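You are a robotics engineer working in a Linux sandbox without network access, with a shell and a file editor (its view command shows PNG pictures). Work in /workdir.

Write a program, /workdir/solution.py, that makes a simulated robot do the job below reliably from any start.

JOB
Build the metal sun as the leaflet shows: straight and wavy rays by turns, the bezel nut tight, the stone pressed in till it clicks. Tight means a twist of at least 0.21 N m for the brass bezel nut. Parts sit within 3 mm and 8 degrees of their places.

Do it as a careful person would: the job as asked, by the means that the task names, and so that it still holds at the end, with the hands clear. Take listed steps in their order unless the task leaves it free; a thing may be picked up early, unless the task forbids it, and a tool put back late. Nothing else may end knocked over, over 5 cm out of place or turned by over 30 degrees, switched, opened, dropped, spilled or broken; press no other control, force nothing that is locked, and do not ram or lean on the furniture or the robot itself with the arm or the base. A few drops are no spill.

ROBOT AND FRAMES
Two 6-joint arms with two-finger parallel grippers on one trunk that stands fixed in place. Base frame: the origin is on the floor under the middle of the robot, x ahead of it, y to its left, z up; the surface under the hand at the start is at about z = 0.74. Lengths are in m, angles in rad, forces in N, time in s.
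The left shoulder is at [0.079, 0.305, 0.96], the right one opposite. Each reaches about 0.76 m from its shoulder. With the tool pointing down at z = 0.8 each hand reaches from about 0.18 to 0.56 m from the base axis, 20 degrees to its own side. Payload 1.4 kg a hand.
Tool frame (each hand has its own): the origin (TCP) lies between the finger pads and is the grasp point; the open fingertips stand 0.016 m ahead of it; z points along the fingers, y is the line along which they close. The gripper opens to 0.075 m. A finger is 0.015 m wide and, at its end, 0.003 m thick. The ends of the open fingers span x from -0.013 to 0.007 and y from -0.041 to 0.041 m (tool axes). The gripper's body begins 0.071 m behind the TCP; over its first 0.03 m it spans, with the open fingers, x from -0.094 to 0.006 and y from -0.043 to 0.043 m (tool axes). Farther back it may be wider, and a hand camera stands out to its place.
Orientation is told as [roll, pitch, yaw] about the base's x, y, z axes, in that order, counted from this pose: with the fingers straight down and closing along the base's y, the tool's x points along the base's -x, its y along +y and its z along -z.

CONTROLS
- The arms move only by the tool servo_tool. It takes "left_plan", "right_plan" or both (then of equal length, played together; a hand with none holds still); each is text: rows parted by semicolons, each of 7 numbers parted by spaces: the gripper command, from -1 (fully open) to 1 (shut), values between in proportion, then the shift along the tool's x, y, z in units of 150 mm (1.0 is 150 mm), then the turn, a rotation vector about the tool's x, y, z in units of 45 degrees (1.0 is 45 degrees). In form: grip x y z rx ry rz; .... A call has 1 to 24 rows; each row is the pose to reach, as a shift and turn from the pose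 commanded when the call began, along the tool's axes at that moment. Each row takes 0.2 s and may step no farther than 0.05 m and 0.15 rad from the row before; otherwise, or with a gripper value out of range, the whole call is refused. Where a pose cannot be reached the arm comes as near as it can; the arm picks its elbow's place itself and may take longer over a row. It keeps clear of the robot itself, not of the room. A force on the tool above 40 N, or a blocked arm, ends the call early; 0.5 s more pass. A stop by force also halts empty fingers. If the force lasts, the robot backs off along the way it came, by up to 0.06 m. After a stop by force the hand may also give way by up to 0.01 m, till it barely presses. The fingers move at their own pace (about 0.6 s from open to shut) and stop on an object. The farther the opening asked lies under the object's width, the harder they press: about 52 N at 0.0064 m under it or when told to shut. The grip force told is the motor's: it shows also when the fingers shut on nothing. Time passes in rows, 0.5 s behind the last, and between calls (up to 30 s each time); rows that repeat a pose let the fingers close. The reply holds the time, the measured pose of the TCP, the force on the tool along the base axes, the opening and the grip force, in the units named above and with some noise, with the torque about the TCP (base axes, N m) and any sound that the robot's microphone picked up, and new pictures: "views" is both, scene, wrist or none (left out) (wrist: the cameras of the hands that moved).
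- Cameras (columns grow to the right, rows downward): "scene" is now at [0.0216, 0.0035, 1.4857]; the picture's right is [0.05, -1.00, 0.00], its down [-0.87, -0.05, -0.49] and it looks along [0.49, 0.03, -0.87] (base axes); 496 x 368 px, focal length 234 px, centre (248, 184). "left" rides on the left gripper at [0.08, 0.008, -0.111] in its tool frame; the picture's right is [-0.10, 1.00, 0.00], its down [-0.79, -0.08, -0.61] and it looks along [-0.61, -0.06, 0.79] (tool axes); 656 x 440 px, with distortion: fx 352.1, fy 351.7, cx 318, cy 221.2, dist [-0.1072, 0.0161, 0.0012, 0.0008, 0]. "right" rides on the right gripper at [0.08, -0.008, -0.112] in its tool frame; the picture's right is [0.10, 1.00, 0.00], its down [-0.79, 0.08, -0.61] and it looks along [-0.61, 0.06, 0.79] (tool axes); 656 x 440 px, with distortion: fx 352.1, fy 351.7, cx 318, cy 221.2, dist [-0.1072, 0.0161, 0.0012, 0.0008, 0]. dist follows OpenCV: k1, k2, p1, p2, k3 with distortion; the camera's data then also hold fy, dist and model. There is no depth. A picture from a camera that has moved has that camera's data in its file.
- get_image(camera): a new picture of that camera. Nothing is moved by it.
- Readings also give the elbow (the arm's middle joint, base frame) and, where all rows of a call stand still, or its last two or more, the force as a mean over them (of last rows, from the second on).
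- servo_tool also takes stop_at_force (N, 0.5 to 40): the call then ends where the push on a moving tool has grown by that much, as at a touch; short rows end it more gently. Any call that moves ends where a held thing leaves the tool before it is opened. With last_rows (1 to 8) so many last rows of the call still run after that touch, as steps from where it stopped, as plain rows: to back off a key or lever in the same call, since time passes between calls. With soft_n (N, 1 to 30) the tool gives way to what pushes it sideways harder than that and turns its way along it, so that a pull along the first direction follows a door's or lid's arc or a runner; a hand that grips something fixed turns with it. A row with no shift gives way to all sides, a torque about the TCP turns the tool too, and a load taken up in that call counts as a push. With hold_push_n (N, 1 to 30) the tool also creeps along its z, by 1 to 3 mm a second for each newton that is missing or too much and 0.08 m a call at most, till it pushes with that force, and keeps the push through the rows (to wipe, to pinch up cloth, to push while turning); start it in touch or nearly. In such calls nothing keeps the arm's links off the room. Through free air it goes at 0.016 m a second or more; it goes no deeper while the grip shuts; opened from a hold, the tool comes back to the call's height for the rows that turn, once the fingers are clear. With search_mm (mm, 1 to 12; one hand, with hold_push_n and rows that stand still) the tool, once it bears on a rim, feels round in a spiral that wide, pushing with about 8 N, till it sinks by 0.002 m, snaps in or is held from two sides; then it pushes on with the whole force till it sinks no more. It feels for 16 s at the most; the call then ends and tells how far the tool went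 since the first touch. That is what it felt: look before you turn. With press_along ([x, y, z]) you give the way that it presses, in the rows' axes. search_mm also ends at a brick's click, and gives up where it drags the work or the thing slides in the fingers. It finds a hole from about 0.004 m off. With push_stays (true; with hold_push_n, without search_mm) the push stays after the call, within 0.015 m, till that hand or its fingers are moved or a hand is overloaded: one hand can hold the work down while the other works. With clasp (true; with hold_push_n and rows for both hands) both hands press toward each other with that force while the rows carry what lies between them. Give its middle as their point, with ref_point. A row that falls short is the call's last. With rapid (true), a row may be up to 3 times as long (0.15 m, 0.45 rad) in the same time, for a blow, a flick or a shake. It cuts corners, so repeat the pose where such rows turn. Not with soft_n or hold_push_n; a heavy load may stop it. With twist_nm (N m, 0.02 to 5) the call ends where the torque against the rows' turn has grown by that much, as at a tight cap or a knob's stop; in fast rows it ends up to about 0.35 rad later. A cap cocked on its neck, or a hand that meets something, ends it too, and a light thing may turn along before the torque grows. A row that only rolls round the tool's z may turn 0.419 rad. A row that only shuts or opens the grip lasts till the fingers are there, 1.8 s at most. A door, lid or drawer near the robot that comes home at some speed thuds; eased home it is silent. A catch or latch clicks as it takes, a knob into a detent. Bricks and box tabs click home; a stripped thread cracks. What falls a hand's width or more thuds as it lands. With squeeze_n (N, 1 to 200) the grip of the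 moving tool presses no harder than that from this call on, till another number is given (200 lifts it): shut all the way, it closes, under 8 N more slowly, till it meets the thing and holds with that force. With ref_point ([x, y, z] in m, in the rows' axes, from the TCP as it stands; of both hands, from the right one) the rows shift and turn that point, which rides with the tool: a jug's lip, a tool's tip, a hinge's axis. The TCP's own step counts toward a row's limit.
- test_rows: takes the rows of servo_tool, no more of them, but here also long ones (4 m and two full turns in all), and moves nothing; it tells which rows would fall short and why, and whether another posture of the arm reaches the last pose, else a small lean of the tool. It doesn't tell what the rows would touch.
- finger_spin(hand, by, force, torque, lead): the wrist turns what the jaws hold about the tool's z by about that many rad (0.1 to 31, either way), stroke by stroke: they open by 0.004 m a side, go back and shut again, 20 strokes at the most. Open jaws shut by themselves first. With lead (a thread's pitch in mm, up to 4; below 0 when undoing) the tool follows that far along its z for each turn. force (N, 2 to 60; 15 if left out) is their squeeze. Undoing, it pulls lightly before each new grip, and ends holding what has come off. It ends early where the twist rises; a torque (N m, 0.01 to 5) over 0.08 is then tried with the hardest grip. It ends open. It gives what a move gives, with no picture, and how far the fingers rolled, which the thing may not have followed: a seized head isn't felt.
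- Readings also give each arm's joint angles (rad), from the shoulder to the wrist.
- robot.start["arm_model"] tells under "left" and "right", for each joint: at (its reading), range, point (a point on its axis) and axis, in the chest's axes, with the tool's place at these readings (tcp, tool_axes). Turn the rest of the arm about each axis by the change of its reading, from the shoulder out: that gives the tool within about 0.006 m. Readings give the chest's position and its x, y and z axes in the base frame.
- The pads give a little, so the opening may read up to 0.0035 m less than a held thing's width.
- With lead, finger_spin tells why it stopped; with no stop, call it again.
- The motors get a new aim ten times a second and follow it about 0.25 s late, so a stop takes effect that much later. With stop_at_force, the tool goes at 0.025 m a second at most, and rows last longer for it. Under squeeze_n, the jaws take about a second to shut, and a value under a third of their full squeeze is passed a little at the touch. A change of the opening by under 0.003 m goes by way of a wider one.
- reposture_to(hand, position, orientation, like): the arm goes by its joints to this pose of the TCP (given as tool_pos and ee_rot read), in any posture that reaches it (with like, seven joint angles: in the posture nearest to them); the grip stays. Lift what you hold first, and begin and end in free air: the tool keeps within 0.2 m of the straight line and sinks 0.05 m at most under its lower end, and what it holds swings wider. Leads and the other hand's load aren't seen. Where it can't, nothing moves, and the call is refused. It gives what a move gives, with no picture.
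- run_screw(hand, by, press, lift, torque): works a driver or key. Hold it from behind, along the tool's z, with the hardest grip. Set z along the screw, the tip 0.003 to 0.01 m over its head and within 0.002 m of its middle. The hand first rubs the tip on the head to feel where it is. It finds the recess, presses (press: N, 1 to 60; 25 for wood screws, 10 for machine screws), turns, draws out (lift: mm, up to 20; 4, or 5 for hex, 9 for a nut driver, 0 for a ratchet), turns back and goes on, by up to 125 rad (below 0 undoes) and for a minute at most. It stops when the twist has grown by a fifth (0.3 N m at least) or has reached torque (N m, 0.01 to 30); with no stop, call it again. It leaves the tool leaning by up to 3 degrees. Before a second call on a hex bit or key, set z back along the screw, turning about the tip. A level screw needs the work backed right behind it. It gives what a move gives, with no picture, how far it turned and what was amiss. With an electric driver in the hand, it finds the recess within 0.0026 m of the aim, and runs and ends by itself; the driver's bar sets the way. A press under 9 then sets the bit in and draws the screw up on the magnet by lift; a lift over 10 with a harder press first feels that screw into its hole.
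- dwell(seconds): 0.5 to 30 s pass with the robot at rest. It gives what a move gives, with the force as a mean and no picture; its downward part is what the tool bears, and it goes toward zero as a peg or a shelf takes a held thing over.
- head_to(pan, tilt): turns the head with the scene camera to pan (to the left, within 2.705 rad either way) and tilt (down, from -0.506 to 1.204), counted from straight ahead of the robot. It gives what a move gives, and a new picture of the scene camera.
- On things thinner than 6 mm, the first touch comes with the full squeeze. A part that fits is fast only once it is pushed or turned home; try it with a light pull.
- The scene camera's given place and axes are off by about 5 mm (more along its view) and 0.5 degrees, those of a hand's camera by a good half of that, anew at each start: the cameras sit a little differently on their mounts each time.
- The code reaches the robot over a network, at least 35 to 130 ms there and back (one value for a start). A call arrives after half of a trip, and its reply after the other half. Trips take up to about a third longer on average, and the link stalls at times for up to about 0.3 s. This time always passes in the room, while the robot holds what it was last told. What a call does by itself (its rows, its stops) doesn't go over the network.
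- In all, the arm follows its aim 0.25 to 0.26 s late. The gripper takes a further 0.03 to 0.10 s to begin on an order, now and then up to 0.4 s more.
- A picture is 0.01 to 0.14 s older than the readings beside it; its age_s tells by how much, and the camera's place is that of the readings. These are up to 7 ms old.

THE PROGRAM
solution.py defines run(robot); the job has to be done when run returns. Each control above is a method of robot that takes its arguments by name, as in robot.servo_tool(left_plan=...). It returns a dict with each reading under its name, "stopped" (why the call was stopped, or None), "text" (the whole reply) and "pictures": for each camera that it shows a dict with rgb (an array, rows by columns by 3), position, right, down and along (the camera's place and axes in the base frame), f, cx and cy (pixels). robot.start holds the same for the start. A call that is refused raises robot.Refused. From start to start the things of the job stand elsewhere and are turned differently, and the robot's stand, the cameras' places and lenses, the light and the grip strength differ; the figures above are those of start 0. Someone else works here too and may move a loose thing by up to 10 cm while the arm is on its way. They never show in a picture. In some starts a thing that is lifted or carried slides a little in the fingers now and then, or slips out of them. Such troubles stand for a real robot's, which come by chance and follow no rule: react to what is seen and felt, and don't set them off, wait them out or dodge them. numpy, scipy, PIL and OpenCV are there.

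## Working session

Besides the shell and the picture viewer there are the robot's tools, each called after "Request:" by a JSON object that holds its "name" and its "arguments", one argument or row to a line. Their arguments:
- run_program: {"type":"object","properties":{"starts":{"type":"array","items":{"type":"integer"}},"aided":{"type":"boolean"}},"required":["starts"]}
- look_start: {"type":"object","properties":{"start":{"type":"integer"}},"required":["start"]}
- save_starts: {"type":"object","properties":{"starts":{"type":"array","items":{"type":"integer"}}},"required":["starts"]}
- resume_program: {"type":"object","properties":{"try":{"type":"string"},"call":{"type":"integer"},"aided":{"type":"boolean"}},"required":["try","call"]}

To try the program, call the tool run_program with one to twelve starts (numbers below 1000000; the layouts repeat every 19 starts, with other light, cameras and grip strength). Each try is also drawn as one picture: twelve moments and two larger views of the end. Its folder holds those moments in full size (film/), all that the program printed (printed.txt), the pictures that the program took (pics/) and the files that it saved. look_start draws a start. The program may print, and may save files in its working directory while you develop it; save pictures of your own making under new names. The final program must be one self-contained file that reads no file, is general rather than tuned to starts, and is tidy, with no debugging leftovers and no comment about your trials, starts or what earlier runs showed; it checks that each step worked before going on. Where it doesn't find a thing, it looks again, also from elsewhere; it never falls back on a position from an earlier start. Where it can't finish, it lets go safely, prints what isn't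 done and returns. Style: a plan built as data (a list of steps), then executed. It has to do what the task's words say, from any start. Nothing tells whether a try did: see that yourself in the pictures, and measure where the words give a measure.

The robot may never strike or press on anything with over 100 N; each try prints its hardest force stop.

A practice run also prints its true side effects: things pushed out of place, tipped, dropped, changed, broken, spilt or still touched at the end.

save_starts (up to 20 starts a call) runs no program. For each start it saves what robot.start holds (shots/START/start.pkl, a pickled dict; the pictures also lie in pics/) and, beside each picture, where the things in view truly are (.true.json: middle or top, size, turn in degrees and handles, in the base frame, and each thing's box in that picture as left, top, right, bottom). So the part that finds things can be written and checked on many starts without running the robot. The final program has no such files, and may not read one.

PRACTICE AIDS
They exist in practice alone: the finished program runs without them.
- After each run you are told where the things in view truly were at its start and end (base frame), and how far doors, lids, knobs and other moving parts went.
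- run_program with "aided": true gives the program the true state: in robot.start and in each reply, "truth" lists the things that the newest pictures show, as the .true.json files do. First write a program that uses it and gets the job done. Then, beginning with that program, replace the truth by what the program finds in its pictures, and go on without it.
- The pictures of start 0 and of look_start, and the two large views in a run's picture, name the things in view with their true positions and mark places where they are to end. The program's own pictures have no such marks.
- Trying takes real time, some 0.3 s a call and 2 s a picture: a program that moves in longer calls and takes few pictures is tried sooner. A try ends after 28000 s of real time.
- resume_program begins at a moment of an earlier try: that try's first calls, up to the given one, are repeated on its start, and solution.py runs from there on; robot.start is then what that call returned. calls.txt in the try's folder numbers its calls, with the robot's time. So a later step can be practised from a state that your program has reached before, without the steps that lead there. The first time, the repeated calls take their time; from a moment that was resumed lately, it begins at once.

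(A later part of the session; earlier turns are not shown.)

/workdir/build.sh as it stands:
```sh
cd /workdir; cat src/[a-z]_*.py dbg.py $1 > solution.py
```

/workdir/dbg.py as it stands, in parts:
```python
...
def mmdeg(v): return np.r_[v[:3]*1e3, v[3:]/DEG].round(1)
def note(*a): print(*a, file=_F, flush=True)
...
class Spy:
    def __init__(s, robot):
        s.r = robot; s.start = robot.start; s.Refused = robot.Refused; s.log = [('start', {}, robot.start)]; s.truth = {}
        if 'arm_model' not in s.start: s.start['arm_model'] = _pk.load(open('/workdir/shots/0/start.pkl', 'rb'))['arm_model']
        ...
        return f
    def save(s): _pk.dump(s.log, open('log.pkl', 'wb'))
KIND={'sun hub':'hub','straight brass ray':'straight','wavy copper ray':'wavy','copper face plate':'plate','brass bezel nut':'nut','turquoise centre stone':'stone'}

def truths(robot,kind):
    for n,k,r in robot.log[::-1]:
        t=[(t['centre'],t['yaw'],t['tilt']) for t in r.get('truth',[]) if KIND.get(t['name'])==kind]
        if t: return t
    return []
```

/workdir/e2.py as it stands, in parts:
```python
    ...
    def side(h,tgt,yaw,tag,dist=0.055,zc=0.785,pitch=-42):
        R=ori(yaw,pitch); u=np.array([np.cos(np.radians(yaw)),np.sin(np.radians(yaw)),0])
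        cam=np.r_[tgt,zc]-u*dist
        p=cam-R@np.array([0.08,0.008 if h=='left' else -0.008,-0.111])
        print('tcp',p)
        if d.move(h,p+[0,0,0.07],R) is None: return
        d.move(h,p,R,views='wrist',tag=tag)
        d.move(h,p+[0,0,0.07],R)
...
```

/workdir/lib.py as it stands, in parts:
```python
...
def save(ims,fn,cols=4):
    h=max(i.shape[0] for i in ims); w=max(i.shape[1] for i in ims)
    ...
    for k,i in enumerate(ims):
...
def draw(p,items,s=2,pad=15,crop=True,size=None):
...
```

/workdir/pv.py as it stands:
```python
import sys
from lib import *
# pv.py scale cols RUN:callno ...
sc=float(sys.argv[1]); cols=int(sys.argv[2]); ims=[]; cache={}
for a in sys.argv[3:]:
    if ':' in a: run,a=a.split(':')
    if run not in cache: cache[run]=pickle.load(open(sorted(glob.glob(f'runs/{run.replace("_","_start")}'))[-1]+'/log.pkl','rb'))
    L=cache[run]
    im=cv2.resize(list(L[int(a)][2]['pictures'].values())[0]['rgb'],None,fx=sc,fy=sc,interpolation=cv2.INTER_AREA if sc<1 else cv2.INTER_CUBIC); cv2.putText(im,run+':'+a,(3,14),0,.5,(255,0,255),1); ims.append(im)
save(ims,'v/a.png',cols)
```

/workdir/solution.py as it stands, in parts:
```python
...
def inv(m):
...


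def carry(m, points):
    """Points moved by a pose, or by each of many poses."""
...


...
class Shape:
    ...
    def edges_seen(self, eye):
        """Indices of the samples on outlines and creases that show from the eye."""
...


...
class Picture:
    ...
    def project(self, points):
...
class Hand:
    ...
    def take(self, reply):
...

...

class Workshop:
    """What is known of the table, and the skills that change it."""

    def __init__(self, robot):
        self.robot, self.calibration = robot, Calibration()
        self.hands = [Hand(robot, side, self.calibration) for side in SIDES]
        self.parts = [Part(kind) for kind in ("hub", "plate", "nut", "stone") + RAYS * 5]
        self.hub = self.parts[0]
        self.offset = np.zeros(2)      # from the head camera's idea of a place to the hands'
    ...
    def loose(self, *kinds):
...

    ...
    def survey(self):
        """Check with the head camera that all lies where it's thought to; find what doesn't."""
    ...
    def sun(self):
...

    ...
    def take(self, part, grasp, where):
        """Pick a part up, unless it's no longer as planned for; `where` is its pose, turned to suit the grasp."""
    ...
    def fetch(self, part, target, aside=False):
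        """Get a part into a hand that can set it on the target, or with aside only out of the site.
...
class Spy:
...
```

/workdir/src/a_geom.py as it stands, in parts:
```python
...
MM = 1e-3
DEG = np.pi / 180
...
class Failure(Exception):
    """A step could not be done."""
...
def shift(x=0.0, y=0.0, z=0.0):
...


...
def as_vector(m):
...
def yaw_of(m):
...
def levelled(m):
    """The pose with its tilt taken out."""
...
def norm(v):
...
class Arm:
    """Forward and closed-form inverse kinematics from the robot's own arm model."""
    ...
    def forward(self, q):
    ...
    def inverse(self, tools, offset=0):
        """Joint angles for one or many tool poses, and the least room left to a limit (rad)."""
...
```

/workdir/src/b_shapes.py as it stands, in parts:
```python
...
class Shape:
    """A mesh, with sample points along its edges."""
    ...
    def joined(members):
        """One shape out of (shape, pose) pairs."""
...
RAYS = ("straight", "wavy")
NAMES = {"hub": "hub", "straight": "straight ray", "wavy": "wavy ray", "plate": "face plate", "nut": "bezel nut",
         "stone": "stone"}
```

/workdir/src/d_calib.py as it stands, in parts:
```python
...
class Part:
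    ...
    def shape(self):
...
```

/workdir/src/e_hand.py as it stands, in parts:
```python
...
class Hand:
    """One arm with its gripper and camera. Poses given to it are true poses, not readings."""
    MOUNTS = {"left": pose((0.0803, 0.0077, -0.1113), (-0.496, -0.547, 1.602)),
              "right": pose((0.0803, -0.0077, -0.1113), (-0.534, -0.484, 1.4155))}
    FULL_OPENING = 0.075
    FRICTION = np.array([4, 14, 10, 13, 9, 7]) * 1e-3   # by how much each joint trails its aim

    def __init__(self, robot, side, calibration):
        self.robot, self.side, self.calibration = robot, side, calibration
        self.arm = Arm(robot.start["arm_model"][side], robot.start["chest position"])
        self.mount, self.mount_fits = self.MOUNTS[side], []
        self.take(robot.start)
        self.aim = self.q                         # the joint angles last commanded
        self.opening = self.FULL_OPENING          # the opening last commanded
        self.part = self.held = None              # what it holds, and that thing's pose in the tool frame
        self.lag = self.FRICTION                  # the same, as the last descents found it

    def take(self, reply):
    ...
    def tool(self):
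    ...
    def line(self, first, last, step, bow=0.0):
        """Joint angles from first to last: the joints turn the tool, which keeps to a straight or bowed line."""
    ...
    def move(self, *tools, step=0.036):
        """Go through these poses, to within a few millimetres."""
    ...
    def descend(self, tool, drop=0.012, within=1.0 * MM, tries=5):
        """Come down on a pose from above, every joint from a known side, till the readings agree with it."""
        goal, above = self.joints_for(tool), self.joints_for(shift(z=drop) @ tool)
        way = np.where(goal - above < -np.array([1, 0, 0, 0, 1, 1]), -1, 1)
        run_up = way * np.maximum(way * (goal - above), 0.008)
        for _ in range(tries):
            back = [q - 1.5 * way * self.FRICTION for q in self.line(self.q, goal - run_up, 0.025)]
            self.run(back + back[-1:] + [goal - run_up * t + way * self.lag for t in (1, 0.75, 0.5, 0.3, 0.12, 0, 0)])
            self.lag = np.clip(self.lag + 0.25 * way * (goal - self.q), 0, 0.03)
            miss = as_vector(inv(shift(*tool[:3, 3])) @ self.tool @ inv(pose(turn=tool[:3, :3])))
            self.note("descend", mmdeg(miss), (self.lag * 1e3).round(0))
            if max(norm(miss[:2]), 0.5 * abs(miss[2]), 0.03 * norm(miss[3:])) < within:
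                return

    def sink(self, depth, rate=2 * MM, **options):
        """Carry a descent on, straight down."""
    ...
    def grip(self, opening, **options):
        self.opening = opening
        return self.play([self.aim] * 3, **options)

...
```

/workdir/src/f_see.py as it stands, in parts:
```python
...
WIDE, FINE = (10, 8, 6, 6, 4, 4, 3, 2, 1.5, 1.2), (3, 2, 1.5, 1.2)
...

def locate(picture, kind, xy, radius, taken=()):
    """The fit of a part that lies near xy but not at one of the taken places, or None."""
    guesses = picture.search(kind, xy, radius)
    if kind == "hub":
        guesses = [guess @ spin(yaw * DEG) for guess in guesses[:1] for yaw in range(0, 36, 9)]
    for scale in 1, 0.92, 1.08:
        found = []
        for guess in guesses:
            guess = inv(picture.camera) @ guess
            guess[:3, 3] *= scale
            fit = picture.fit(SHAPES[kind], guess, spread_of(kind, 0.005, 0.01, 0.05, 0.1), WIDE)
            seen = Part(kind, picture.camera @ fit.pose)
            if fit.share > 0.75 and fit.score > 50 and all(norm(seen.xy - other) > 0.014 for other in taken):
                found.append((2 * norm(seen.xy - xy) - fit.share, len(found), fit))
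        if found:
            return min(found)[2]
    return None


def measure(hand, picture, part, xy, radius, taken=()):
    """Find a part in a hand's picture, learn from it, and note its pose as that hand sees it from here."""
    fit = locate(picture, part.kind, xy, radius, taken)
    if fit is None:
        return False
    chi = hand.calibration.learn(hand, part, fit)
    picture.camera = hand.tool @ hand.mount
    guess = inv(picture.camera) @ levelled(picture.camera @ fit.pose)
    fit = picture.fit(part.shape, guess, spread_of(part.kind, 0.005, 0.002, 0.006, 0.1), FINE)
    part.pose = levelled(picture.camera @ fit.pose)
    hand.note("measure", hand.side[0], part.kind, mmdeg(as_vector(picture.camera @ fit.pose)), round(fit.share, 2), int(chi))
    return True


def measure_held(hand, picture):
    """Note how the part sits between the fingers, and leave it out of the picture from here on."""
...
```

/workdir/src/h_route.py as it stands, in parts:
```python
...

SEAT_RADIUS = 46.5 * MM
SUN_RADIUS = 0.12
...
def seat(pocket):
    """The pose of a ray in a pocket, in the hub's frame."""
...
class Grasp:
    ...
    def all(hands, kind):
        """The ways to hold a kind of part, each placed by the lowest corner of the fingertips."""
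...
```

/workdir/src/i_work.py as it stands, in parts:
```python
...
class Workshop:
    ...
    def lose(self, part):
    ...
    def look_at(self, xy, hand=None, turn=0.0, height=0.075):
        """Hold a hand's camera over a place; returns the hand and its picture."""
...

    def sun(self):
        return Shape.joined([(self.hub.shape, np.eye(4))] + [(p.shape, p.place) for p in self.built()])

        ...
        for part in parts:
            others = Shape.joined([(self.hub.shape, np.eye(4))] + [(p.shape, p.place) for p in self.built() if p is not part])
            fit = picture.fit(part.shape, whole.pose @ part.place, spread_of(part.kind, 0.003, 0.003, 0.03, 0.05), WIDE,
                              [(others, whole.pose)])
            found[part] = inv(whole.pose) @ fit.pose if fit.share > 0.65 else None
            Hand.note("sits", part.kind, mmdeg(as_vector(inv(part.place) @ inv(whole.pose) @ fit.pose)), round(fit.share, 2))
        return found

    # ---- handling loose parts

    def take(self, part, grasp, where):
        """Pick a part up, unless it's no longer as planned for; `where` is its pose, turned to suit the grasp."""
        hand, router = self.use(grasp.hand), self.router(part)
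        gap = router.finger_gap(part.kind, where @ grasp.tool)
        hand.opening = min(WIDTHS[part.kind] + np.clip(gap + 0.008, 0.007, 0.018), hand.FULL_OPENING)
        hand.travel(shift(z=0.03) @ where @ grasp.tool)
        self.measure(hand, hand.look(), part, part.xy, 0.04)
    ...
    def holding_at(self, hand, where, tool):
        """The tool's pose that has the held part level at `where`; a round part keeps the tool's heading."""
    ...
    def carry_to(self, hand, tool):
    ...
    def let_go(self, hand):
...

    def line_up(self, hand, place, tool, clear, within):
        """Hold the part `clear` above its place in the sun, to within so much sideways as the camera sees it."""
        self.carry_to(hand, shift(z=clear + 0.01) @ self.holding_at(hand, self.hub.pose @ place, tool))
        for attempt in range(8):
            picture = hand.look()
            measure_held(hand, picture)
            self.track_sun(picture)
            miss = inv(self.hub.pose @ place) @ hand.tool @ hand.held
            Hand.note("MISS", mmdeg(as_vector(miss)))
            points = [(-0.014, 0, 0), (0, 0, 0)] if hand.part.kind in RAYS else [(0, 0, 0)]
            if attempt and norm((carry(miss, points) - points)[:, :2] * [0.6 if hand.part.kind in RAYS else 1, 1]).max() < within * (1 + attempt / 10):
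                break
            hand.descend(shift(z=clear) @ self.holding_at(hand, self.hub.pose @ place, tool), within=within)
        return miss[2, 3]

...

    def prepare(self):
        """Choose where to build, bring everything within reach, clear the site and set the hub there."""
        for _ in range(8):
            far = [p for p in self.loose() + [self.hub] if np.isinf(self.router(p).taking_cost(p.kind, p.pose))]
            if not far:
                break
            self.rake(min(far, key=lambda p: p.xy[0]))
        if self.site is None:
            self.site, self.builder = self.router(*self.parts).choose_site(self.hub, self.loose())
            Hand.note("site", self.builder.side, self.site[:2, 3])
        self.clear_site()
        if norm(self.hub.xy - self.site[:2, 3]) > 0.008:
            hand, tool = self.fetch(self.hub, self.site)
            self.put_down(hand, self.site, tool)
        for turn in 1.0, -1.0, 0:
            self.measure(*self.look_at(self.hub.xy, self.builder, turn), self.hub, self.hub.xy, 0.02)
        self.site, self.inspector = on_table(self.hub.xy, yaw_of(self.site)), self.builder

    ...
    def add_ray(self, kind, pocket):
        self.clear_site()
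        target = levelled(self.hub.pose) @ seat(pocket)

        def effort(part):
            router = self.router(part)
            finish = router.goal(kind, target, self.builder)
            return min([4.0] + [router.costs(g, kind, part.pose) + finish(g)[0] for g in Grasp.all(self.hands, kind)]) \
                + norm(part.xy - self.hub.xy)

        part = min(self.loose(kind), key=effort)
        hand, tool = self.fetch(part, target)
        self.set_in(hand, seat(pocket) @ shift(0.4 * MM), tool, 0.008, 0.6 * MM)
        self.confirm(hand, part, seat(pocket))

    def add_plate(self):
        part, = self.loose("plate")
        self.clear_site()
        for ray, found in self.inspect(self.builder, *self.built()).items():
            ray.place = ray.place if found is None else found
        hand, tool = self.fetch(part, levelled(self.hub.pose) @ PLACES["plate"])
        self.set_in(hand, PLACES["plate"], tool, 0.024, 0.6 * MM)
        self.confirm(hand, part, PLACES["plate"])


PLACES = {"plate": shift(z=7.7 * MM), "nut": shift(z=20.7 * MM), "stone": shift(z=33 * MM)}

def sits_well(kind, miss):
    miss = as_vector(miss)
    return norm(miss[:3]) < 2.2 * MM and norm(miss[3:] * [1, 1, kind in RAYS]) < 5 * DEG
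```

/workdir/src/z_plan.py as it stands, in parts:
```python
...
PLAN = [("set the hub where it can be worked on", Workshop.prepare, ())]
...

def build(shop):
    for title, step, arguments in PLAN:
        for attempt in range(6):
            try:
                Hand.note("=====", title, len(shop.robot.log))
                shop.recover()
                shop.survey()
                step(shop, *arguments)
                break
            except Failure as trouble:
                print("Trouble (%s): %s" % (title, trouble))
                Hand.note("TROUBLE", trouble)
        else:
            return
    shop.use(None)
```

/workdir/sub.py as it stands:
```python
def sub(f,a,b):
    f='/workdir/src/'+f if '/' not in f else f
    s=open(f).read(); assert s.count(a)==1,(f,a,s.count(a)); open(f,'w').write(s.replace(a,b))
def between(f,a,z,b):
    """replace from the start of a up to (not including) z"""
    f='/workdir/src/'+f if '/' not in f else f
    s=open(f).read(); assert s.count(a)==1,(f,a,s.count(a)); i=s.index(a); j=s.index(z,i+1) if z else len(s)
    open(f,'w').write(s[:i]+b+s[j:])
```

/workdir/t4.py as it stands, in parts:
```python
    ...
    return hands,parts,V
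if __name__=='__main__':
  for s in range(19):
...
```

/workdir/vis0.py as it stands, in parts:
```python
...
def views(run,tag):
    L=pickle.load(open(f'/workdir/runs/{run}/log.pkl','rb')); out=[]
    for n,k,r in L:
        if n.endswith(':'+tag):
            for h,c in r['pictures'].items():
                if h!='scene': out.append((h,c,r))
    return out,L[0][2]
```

```bash
cd /workdir && cat > ta.py <<'E'
from lib import *
import re
L=pickle.load(open('runs/012_start0/log.pkl','rb'))
arm=Arm(L[0][2]['arm_model']['left'],L[0][2]['chest position'])
for i in (142,144,145,146,147,150,151):
    r=L[i][2]; print(i,r['left_joint angles'],r['left_tool_pos'],r['left_force'],arm.inverse(arm.forward(np.array(r['left_joint angles'])[Arm.JOINTS]))[1].round(3))
print(L[145][2]['text']); print(L[145][1])
E
python ta.py
```

```text
142 [0.798, 1.004, 0.0, 1.182, 0.955, 1.552, -0.74] [0.3898, -0.0004, 0.7686] [0.6, 0.5, 0.8] 0.581
144 [0.787, 1.031, 0.0, 1.157, 0.977, 1.545, -0.73] [0.3898, 0.0048, 0.7623] [-1.8, 2.2, 3.1] 0.559
145 [0.785, 1.031, 0.0, 1.157, 0.979, 1.539, -0.731] [0.3895, 0.0041, 0.7622] [-1.3, 2.0, 2.6] 0.557
146 [0.789, 1.037, 0.0, 1.148, 0.981, 1.543, -0.731] [0.3902, 0.0029, 0.7617] [-1.8, 1.7, 3.4] 0.555
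147 [0.787, 1.038, 0.0, 1.148, 0.979, 1.541, -0.73] [0.3903, 0.0027, 0.7614] [-0.1, 1.4, 3.5] 0.557
150 [0.796, 1.061, 0.0, 1.112, 1.019, 1.559, -0.721] [0.3882, 0.0034, 0.7612] [-0.4, 2.0, 2.9] 0.517
151 [0.796, 1.061, 0.0, 1.108, 1.011, 1.56, -0.714] [0.3898, 0.0016, 0.7609] [-0.1, 0.4, 5.3] 0.525
clock: 316.0
left_tool_pos: [0.3895, 0.0041, 0.7622]
left_ee_rot: [-0.04, -0.002, -1.517]
left_force: [-1.3, 2.0, 2.6]
left_moment: [-0.1, 0.06, -0.01]
left_gripper_width: 0.0172
left_gripper_force: 52.2
left_joint angles: [0.785, 1.031, 0.0, 1.157, 0.979, 1.539, -0.731]
left_elbow: [0.2343, 0.1251, 1.0952]
right_tool_pos: [0.1772, -0.4388, 0.95]
right_ee_rot: [0.026, -0.046, -0.871]
right_force: [-0.3, 1.4, -0.3]
right_moment: [-0.09, -0.01, -0.02]
right_gripper_width: 0.0749
right_gripper_force: 0.1
right_joint angles: [-0.89, -0.213, 0.0, 2.128, 1.183, 1.543, -0.017]
right_elbow: [0.0369, -0.272, 1.218]
left joints allow a turn about the tool's z of: [1.222, -2.793]
chest position: [0.0001, -0.0002, 0.96]
chest axes: [[1.0, 0.0, 0.0], [0.0, 1.0, 0.0], [0.0, 0.0, 1.0]]
head pan, tilt: [0.002, 1.051]
{'left_plan': '1.000000 -0.011331 0.059339 -0.227165 -0.009163 -0.051602 0.024050; 1.000000 -0.011331 0.059339 -0.227165 -0.009163 -0.051602 0.024050; 1.000000 0.010307 0.011147 -0.074058 0.008525 -0.006080 -0.000295; 1.000000 0.007769 0.008679 -0.054161 0.006655 -0.004261 -0.000297; 1.000000 0.005335 0.006118 -0.034277 0.004778 -0.002450 -0.000299; 1.000000 0.003465 0.004004 -0.018379 0.003271 -0.001006 -0.000301; 1.000000 0.001839 0.002051 -0.004078 0.001911 0.000289 -0.000302; 1.000000 0.000785 0.000723 0.005451 0.001002 0.001150 -0.000303; 1.000000 0.000785 0.000723 0.005451 0.001002 0.001150 -0.000303'}
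```

```bash
cd /workdir && cat > replay.py <<'E'
import pickle,os,sys,numpy as np
class Stop(BaseException): pass
def replay(run,upto,hook=None):
    """runs the try's own solution.py on its log, stopping when call `upto`+1 is asked for; returns namespace, shop"""
    L=pickle.load(open(f'/workdir/runs/{run}/log.pkl','rb')); ns={'__name__':'sol'}; cwd=os.getcwd(); os.chdir('/tmp')
    sys.modules['sol']=type(sys)('sol'); ns=sys.modules['sol'].__dict__
    exec(compile(open(f'/workdir/runs/{run}/solution.py').read(),'sol','exec'),ns)
    class Fake:
        start=L[0][2]; i=0
        class Refused(Exception): pass
        def __getattr__(s,name):
            def f(**k):
                if hook: hook(Fake.i,ns,box[0])
                Fake.i+=1
                if Fake.i>upto: raise Stop
                assert L[Fake.i][0]==name,(Fake.i,name); return L[Fake.i][2]
            return f
    box=[]; W=ns['Workshop']; old=W.__init__
    def init(s,r): old(s,r); box.append(s)
    W.__init__=init; ns['Spy'].save=lambda s:None
    look=ns['Hand'].look
    def lk(h): ns['LAST']=(h,look(h)); return ns['LAST'][1]
    ns['Hand'].look=lk
    try: ns['run'](Fake())
    except Stop: pass
    os.chdir(cwd); return ns,box[0]
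E
cat > ta.py <<'E'
from lib import *
from replay import replay
import sys
run=sys.argv[1]; at=list(map(int,sys.argv[2:])); ims=[]
def hook(i,ns,shop):
    if i in at:
        h,p=ns['LAST']; items=[(shop.sun(),inv(p.camera)@shop.hub.pose)]
        im=draw(p,items,s=1.5,crop=False)
        if h.part:
            sh=h.part.shape; M=inv(h.mount)@h.held
            for a,b in p.project(carry(M,sh.points[sh.edges_seen(inv(M)[:3,3])]))*1.5+.25: cv2.circle(im,(int(a+.5),int(b+.5)),0,(0,255,255),-1)
        ims.append(im); pickle.dump(ims,open(f'/tmp/ims{run}.pkl','wb'))
replay(run,max(at),hook)
E
time (python ta.py 012_start13 416 >/dev/null & python ta.py 012_start14 385 399 >/dev/null; wait); python - <<'E'
from lib import *
a=pickle.load(open('/tmp/ims012_start13.pkl','rb'))+pickle.load(open('/tmp/ims012_start14.pkl','rb'))
save([a[0][:520,50:800],a[1][:560,150:900],a[2][:560,150:900]],'v/a.png',2)
E
```

```text
real	1m44.321s
user	3m19.146s
sys	0m5.910s
```

View /workdir/v/a.png

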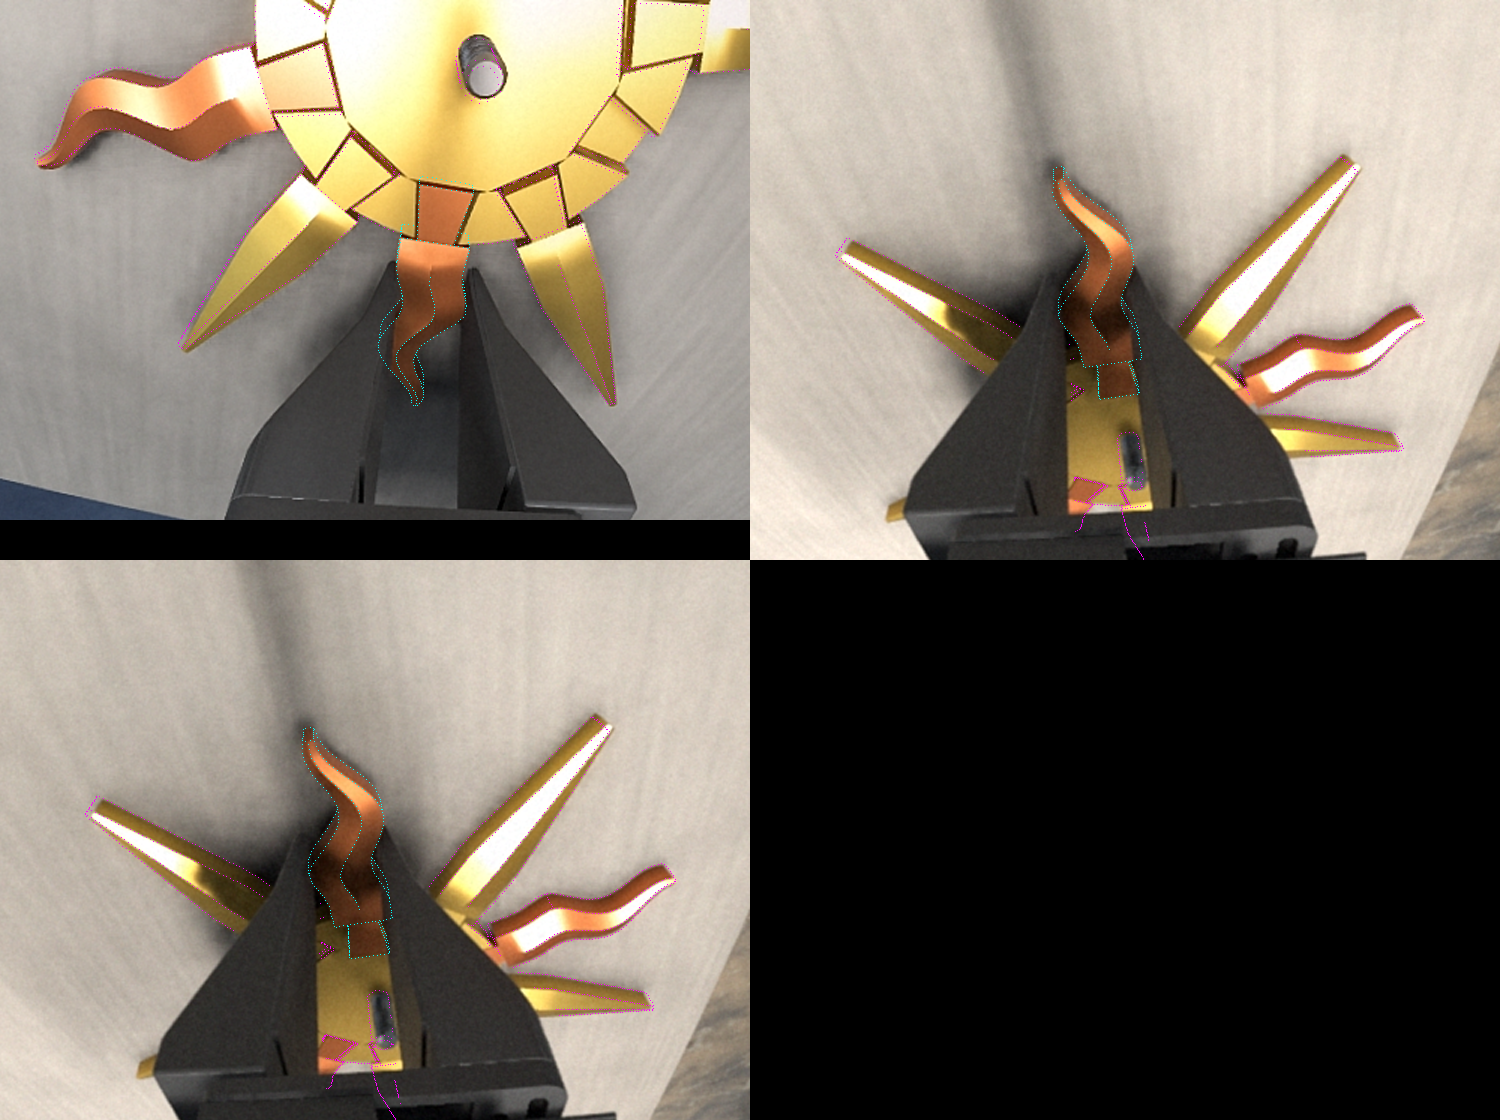

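```bash
cd /workdir && grep -v -E '^(descend|held|sun)' runs/012_start8/dbg.txt | sed -n '/^# 283/,$p' | head -34 | cut -c1-80 | tr '\n' ';'; echo; grep -v -E '^(descend|held|sun)' runs/012_start0/dbg.txt | sed -n '/^# 321/,$p' | head -24 | cut -c1-80 | tr '\n' ';'
```

```text
# 283 servo_tool stopped in row 12 (left hand): the held thing left the tool; th;TROUBLE the left arm was stopped: stopped in row 12 (left hand): the held thing ;===== put a wavy ray into pocket 4 284;# 288 head_to None {};# pic 290;# pic 293;# pic 295;# pic 297;# pic 299;# pic 304;# pic 306;# pic 308;# pic 310;survey 8 [-16.4 -12.2] ['wavy'];TROUBLE not found: wavy ray;===== put a wavy ray into pocket 4 311;# 312 head_to None {};# pic 314;# pic 317;# pic 319;# pic 321;# pic 323;# pic 327;# pic 329;# pic 331;# pic 333;survey 8 [-16.3 -11.9] ['wavy'];TROUBLE not found: wavy ray;===== put a wavy ray into pocket 4 334;# 335 head_to None {};# pic 337;# pic 340;# pic 342;# pic 344;
# 321 servo_tool stopped in row 18 (left hand): the held thing left the tool; th;TROUBLE the left arm was stopped: stopped in row 18 (left hand): the held thing ;===== put a straight ray into pocket 3 322;# 327 head_to None {};# pic 329;# pic 331;# pic 333;# pic 335;# pic 337;# pic 339;# pic 341;# pic 343;# pic 346;# pic 348;# pic 350;# pic 352;survey 12 [-2.5 -5.4] ['straight'];TROUBLE not found: straight ray;===== put a straight ray into pocket 3 353;# 354 head_to None {};# pic 356;# pic 358;# pic 360;# pic 362;
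```

```bash
cd /workdir && python pv.py 0.8 3 012_8:288 290 293 012_0:327 329 331
```

```text
(no output)
```

View /workdir/v/a.png

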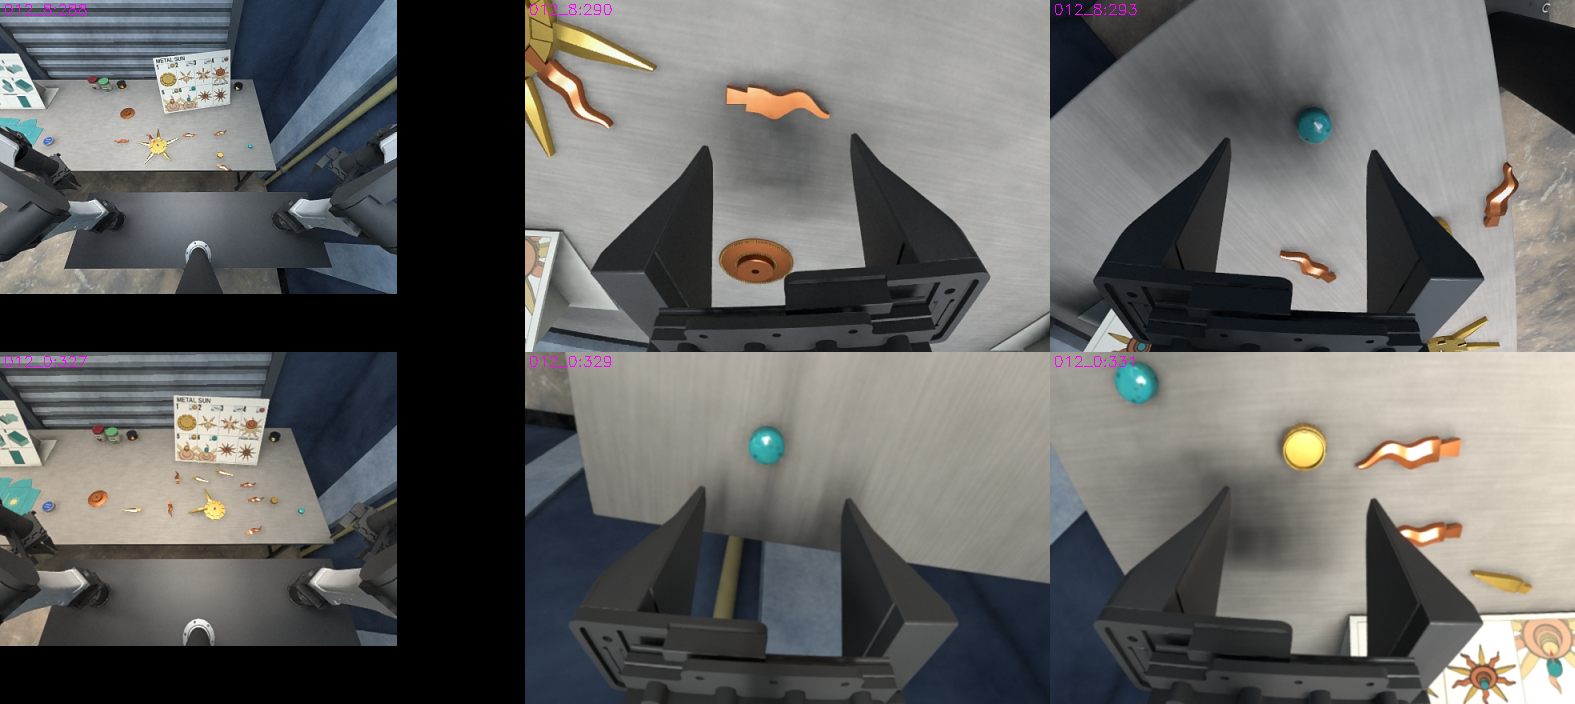

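```bash
cd /workdir
python - <<'E'
from sub import *
sub('e_hand.py','np.array([4, 14, 10, 13, 9, 7]) * 1e-3 ','np.array([4, 14, 8, 12, 10, 7]) * 1e-3 ')
sub('e_hand.py','''        self.lag = self.FRICTION                  # the same, as the last descents found it
''','''        self.sag = np.zeros(6)                    # by how much the joints fell short in the last descents
''')
between('e_hand.py','            back = [q - 1.5','            miss = as_vector','''            back = [q + self.sag - 1.5 * way * self.FRICTION for q in self.line(self.q, goal - run_up, 0.025)]
            down = [goal + self.sag + way * self.FRICTION - run_up * t for t in (1, 0.75, 0.5, 0.3, 0.12, 0, 0)]
            self.run(back + back[-1:] + down)
            short = goal - self.q
            self.sag = np.clip(self.sag + 0.8 * short - 0.55 * np.clip(short, -0.005, 0.005), -0.05, 0.05)
''')
sub('e_hand.py','(self.lag * 1e3)','(self.sag * 1e3)')
sub('e_hand.py','''        self.opening = opening
''','''        self.opening, self.sag = opening, np.zeros(6)
''')
sub('h_route.py','SEAT_RADIUS = 46.5 * MM','SEAT_RADIUS = 47.3 * MM')
sub('f_see.py','''def locate(picture, kind, xy, radius, taken=()):''','''def locate(picture, kind, xy, radius, taken=(), expected=None):''')
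sub('f_see.py','''    for scale in 1,''','''    guesses += [] if expected is None else [levelled(expected)]
    for scale in 1,''')
sub('f_see.py','locate(picture, part.kind, xy, radius, taken)','locate(picture, part.kind, xy, radius, taken, part.pose)')
between('i_work.py','    def sun(self','    # ---- handling','''    def sun(self, without=None):
        """The hub and what is built into it, as one shape."""
        return Shape.joined([(self.hub.shape, np.eye(4))] + [(p.shape, p.place) for p in self.built() if p is not without])

    def note_sun(self, where):
        self.hub.pose = where
        for part in self.built():
            part.pose = where @ part.place

    def track_sun(self, picture, loosely=False):
        """Fit the hub with all that is built into it, from where it was last seen."""
        sun, guess = self.sun(), inv(picture.camera) @ levelled(self.hub.pose)
        spread = [0.004, 0.004, 0.002, 0.01, 0.01, 0.03 if loosely else 0.01]
        fit = picture.fit(sun, guess, spread, WIDE)
        for x, y in [(1, 0), (-1, 0), (0, 1), (0, -1)] if fit.share < 0.8 else []:
            fit = max(fit, picture.fit(sun, guess @ shift(0.005 * x, 0.005 * y), spread, WIDE), key=lambda f: f.score)
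        Hand.note("sun", mmdeg(as_vector(inv(self.hub.pose) @ picture.camera @ fit.pose)), round(fit.share, 2), int(fit.score))
        if fit.share < 0.55:
            raise Failure("the sun isn't where it was")
        self.note_sun(picture.camera @ fit.pose)
        return fit.pose

    def inspect(self, hand, turn=0.0):
        """Measure the sun from above, and how each part sits in it; returns those that don't sit well."""
        self.inspector, picture = self.look_at(self.hub.xy, hand, turn)
        hub, built, amiss = self.track_sun(picture, loosely=True), self.built(), []
        if built and all(p.kind in RAYS for p in built):
            rays = Shape.joined([(p.shape, p.place) for p in built])
            hub = picture.fit(self.hub.shape, hub, [0.002, 0.002, 0.001, 0.005, 0.005, 0.02], FINE, [(rays, hub)]).pose
        for part in built:
            spread = [0.002, 0.002, 0.001, 0.02, 0.02, 0.04] if part.kind in RAYS else [1e-5, 1e-5, 0.003, 0.02, 0.02, 1e-4]
            fit = picture.fit(part.shape, hub @ part.place, spread, WIDE[2:], [(self.sun(without=part), hub)])
            place = inv(hub) @ fit.pose
            Hand.note("sits", part.kind, mmdeg(as_vector(inv(proper_place(part)) @ place)), round(fit.share, 2))
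            if fit.share < 0.6 or not sits_well(part, place):
                amiss.append(part)
            elif part.kind in RAYS:
                part.place = place
        self.note_sun(picture.camera @ hub)
        return amiss

''')
between('i_work.py','    def line_up(','    def prepare(','''    def line_up(self, hand, place, tool, clear):
        """Hold the part `clear` above its place in the sun, as the camera sees both; returns its height."""
        points = np.array([(-0.014, 0, 0), (0, 0, 0)]) * (hand.part.kind in RAYS)
        self.carry_to(hand, shift(z=clear + 0.008) @ self.holding_at(hand, self.hub.pose @ place, tool))
        for attempt in range(8):
            picture = hand.look()
            measure_held(hand, picture)
            self.track_sun(picture)
            miss = inv(self.hub.pose @ place) @ hand.tool @ hand.held
            Hand.note("MISS", mmdeg(as_vector(miss)))
            sideways = (carry(miss, points) - points)[:, :2] * [0.5 if hand.part.kind in RAYS else 1, 1]
            if attempt and norm(sideways).max() < (0.6 + attempt / 15) * MM:
                break
            hand.descend(shift(z=clear) @ self.holding_at(hand, self.hub.pose @ place, tool), within=0.6 * MM)
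        return miss[2, 3]

    def set_in(self, hand, place, tool, clear):
        """Lower the held part into its place; if it comes to rest too high, try a little to the side."""
        for x, y in (0, 0), (0, 0), (0.5, 0.9), (0.5, -0.9), (-0.8, 0), (0.5, 1.7), (0.5, -1.7):
            height, start = self.line_up(hand, place @ shift(x * MM, y * MM), tool, clear), hand.tool[2, 3]
            hand.sink(height + 0.005)
            Hand.note("SUNK", x, y, round(height * 1e3, 1), round((start - hand.tool[2, 3]) * 1e3, 1), hand.reply[hand.side + "_force"])
            if start - hand.tool[2, 3] > height - 0.0025:
                return
            hand.move(shift(z=start + 0.004 - hand.tool[2, 3]) @ hand.tool, step=0.005)
        raise Failure("the %s doesn't go into its place" % NAMES[hand.part.kind])

    def confirm(self, hand, part, place):
        """Let go, and check that the part sits in its place."""
        self.let_go(hand)
        part.place = place
        if all(part in self.inspect(hand, turn) for turn in (0, 1.0)):
            self.lose(part)
            raise Failure("the %s doesn't sit in its place" % NAMES[part.kind])

''')
sub('i_work.py','seat(pocket) @ shift(0.4 * MM), tool, 0.008, 0.6 * MM)','seat(pocket) @ shift(0.4 * MM), tool, 0.0095)')
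sub('i_work.py','''        for ray, found in self.inspect(self.builder, *self.built()).items():
            ray.place = ray.place if found is None else found
''','')
sub('i_work.py','tool, 0.024, 0.6 * MM)','tool, 0.025)')
between('i_work.py','def sits_well(',None,'''def proper_place(part):
    return seat(round(yaw_of(part.place) * 5 / np.pi)) if part.kind in RAYS else PLACES[part.kind]


def sits_well(part, place):
    miss = as_vector(inv(proper_place(part)) @ place)
    return norm(miss[:3]) < 2.5 * MM and norm(miss[3:]) < 6 * DEG
''')
sub('z_plan.py','''def build(shop):
    for title, step, arguments in PLAN:''','''def build(shop, plan=PLAN):
    for title, step, arguments in plan:''')
sub('z_plan.py','Hand.note("=====", title, len(shop.robot.log))','Hand.note("=====", title, shop.robot.mark(shop, title))')
sub('/workdir/dbg.py','''    def save(s): _pk.dump(s.log, open('log.pkl', 'wb'))''','''    def save(s): _pk.dump(s.log, open('log.pkl', 'wb')); _pk.dump(s.states, open('states.pkl', 'wb'))
    def mark(s, shop, title): s.states[len(s.log)-1] = (title, snapshot(shop)); return len(s.log)-1''')
sub('/workdir/dbg.py',"s.truth = {}","s.states = {}")
sub('/workdir/dbg.py',"def truths(",'''def snapshot(shop):
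    P=shop.parts; c=shop.calibration
    return copy.deepcopy(dict(parts=[(p.kind,p.pose,p.place) for p in P],offset=shop.offset,site=shop.site,builder=shop.builder and shop.builder.side,state=c.state,cover=c.cover,
        slots={(k if isinstance(k,str) else P.index(k)):v for k,v in c.slots.items()},
        hands=[dict(mount=h.mount,mount_fits=h.mount_fits,aim=h.aim,opening=h.opening,held=h.held,part=h.part and P.index(h.part)) for h in shop.hands]))
def restore(shop,S):
    P=shop.parts; c=shop.calibration
    for p,(k,a,b) in zip(P,S['parts']): p.pose,p.place=a,b
    shop.offset,shop.site,c.state,c.cover=S['offset'],S['site'],S['state'],S['cover']
    shop.builder=next((h for h in shop.hands if h.side==S['builder']),None)
    c.slots={(k if isinstance(k,str) else P[k]):v for k,v in S['slots'].items()}
    for h,d in zip(shop.hands,S['hands']):
        h.__dict__.update(d); h.part=None if d['part'] is None else P[d['part']]
def truths(''')
E
cat > mksnap.py <<'E'
import sys,pickle,copy
from replay import replay
run,call=sys.argv[1],int(sys.argv[2]); src=open('dbg.py').read(); exec(src[src.index('def snapshot'):src.index('def restore')])
out={}
def hook(i,ns,shop):
    if i==call: out['s']=snapshot(shop)
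replay(run,call,hook); pickle.dump(out['s'],open(f'runs/{run}/snap{call}.pkl','wb'))
E
grep -A8 'SUNK 2[0-9]' runs/012_start3/dbg.txt | cut -c1-80; grep -A8 'SUNK 2[0-9]' runs/012_start13/dbg.txt | cut -c1-80; (python mksnap.py 012_start3 370 & python mksnap.py 012_start13 567; wait) >/dev/null; ls runs/*/snap*; sed -n 366,372p runs/012_start3/calls.txt
```

```text
SUNK 23.9 24.7 [-1.5, 0.7, 2.3]
# pic 371
sun [-0.8  1.3  0.9 -0.2  0.2  0.4] 0.92 3685
sits plate [-1.5  0.6  2.2  0.5  0.4  0. ] 0.75
TROUBLE the face plate doesn't sit in its place
===== put the face plate on 372
# 373 head_to None {}
# pic 375
# pic 377
SUNK 22.0 22.9 [-0.1, 0.8, -0.2]
# pic 568
sun [-2.9 -1.2 -0.4  0.4  0.1 -0.3] 0.91 3555
sits plate [-1.6  1.6  2.6 -0.2  0.6  0. ] 0.87
TROUBLE the face plate doesn't sit in its place
===== put the face plate on 569
# 570 head_to None {}
# pic 572
# pic 574
runs/012_start13/snap567.pkl
runs/012_start3/snap370.pkl
366 772.2 s get_image
367 776.5 s servo_tool
368 778.7 s servo_tool
369 780.3 s servo_tool
370 783.9 s servo_tool
371 784.0 s get_image
372 787.9 s servo_tool
```

```bash
cd /workdir && cat > x5.py <<'E'
def run(robot):
    robot=Spy(robot); shop=Workshop(robot)
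    try:
        c=robot.start['clock']
        restore(shop,_pk.load(open('/workdir/runs/012_start3/snap370.pkl' if c<900 else '/workdir/runs/012_start13/snap567.pkl','rb')))
        shop.inspect(shop.builder); shop.survey()
        part,=shop.loose('nut')
        hand,tool=shop.fetch(part,levelled(shop.hub.pose)@PLACES['nut'])
        h=shop.line_up(hand,PLACES['nut'],tool,.012); z0=hand.tool[2,3]
        note('state',robot.mark(shop,'hover'))
        for i in range(3):
            hand.sink(.004); note('sunk',h,z0-hand.tool[2,3],hand.reply[hand.side+'_force'])
        hand.look(); note('state',robot.mark(shop,'sunk'),truths(robot,'nut'))
        for i in range(5):
            r=hand.take(robot.finger_spin(hand=hand.side,by=6.28,torque=0.3,lead=1.25))
            note(mmdeg(as_vector(inv(shop.hub.pose)@hand.tool)),r['clock'],r[hand.side+'_force'],hand.width)
            hand.look(); note(truths(robot,'nut'),truths(robot,'hub'))
        note(r['text'])
    finally: robot.save()
E
sh build.sh x5.py; python -m py_compile solution.py
```

```text
(no output)
```

Request:
{"name": "resume_program", "arguments": {
  "try": "012_start3",
  "call": 370,
  "aided": true
}}

```text
start 3: the program crashed; ended at 784 s after 0 calls; force stops 0; side effects: none; picture: runs/013_start3/film.png
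truly, at the start (base frame, m): sun hub middle [0.475, 0.182, 0.754], turned -80.0 degrees; straight brass ray middle [0.354, 0.332, 0.745], turned 97.0 degrees; wavy copper ray middle [0.549, -0.134, 0.745], turned -10.0 degrees; straight brass ray middle [0.354, 0.007, 0.745], turned 66.0 degrees; wavy copper ray middle [0.474, 0.381, 0.745], turned 88.0 degrees; straight brass ray middle [0.593, 0.361, 0.745], turned -153.0 degrees; wavy copper ray middle [0.434, -0.089, 0.745], turned 18.0 degrees; straight brass ray middle [0.564, -0.022, 0.745], turned 157.0 degrees; wavy copper ray middle [0.626, 0.217, 0.745], turned 77.0 degrees; straight brass ray middle [0.485, 0.273, 0.745], turned 17.0 degrees; wavy copper ray middle [0.595, 0.075, 0.745], turned -27.0 degrees; copper face plate middle [0.472, 0.504, 0.747], turned -42.0 degrees; brass bezel nut middle [0.419, -0.157, 0.748], turned 159.0 degrees; turquoise centre stone middle [0.447, -0.24, 0.748], turned -113.0 degrees
truly, at the end (base frame, m): sun hub middle [0.416, 0.173, 0.754], turned 67.0 degrees; straight brass ray middle [0.491, 0.166, 0.745], turned -5.0 degrees; wavy copper ray middle [0.469, 0.128, 0.745], turned -42.0 degrees; straight brass ray middle [0.446, 0.243, 0.745], turned 67.0 degrees; wavy copper ray middle [0.4, 0.242, 0.745], turned 102.0 degrees; straight brass ray middle [0.35, 0.135, 0.745], turned -150.0 degrees; wavy copper ray middle [0.345, 0.179, 0.745], turned 174.0 degrees; straight brass ray middle [0.433, 0.099, 0.745], turned -77.0 degrees; wavy copper ray middle [0.476, 0.21, 0.745], turned 31.0 degrees; straight brass ray middle [0.359, 0.223, 0.745], turned 139.0 degrees; wavy copper ray middle [0.388, 0.107, 0.745], turned -113.0 degrees; copper face plate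 middle [0.415, 0.173, 0.755], turned 114.0 degrees; brass bezel nut middle [0.419, -0.157, 0.748], turned 159.0 degrees; turquoise centre stone middle [0.447, -0.24, 0.748], turned -113.0 degrees; leaflet middle [0.815, 0.087, 0.873], turned -84.0 degrees
truly, parts that move: teal mailer lid flap turns from 90 (shut) to 0 (open) degrees: -0 at the start, -0 to -0 on the way, -0 at the end
Traceback (most recent call last):
  File "solution.py", line 1465, in run
    shop.inspect(shop.builder); shop.survey()
    ~~~~~~~~~~~~^^^^^^^^^^^^^^
  File "solution.py", line 1169, in inspect
    self.inspector, picture = self.look_at(self.hub.xy, hand, turn)
                              ~~~~~~~~~~~~^^^^^^^^^^^^^^^^^^^^^^^^^
  File "solution.py", line 1095, in look_at
    outward, router = bearing(xy - hand.arm.base), self.router()
                                                   ~~~~~~~~~~~^^
  File "solution.py", line 1078, in router
    return Router(self.hands, self.view, [p for p in self.parts if p.pose is not None and p not in without])
  File "solution.py", line 896, in __init__
    self.covered = np.ones(view.room.shape)
                           ^^^^^^^^^
AttributeError: 'NoneType' object has no attribute 'room'
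```

```bash
cd /workdir && sed -i 's/shop.inspect(shop.builder); shop.survey()/shop.survey(); shop.inspect(shop.builder)/' x5.py && sh build.sh x5.py
```

```text
(no output)
```

Request:
{"name": "resume_program", "arguments": {
  "try": "012_start3",
  "call": 370,
  "aided": true
}}

```text
start 3: the program ran to its end; ended at 1224 s after 54 calls; force stops 0; side effects: none; picture: runs/014_start3/film.png
truly, at the start (base frame, m): sun hub middle [0.475, 0.182, 0.754], turned -80.0 degrees; straight brass ray middle [0.354, 0.332, 0.745], turned 97.0 degrees; wavy copper ray middle [0.549, -0.134, 0.745], turned -10.0 degrees; straight brass ray middle [0.354, 0.007, 0.745], turned 66.0 degrees; wavy copper ray middle [0.474, 0.381, 0.745], turned 88.0 degrees; straight brass ray middle [0.593, 0.361, 0.745], turned -153.0 degrees; wavy copper ray middle [0.434, -0.089, 0.745], turned 18.0 degrees; straight brass ray middle [0.564, -0.022, 0.745], turned 157.0 degrees; wavy copper ray middle [0.626, 0.217, 0.745], turned 77.0 degrees; straight brass ray middle [0.485, 0.273, 0.745], turned 17.0 degrees; wavy copper ray middle [0.595, 0.075, 0.745], turned -27.0 degrees; copper face plate middle [0.472, 0.504, 0.747], turned -42.0 degrees; brass bezel nut middle [0.419, -0.157, 0.748], turned 159.0 degrees; turquoise centre stone middle [0.447, -0.24, 0.748], turned -113.0 degrees
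truly, at the end (base frame, m): sun hub middle [0.423, 0.17, 0.754], turned 66.0 degrees; straight brass ray middle [0.497, 0.164, 0.745], turned -4.0 degrees; wavy copper ray middle [0.476, 0.124, 0.745], turned -42.0 degrees; straight brass ray middle [0.452, 0.239, 0.745], turned 68.0 degrees; wavy copper ray middle [0.406, 0.24, 0.745], turned 103.0 degrees; straight brass ray middle [0.356, 0.131, 0.745], turned -150.0 degrees; wavy copper ray middle [0.351, 0.176, 0.745], turned 174.0 degrees; straight brass ray middle [0.437, 0.096, 0.745], turned -80.0 degrees; wavy copper ray middle [0.482, 0.207, 0.745], turned 33.0 degrees; straight brass ray middle [0.365, 0.221, 0.745], turned 138.0 degrees; wavy copper ray middle [0.394, 0.105, 0.745], turned -116.0 degrees; copper face plate middle [0.423, 0.169, 0.755], turned -2.0 degrees; brass bezel nut middle [0.423, 0.17, 0.776], turned 27.0 degrees; turquoise centre stone middle [0.447, -0.24, 0.748], turned -113.0 degrees; leaflet middle [0.815, 0.087, 0.873], turned -84.0 degrees
```

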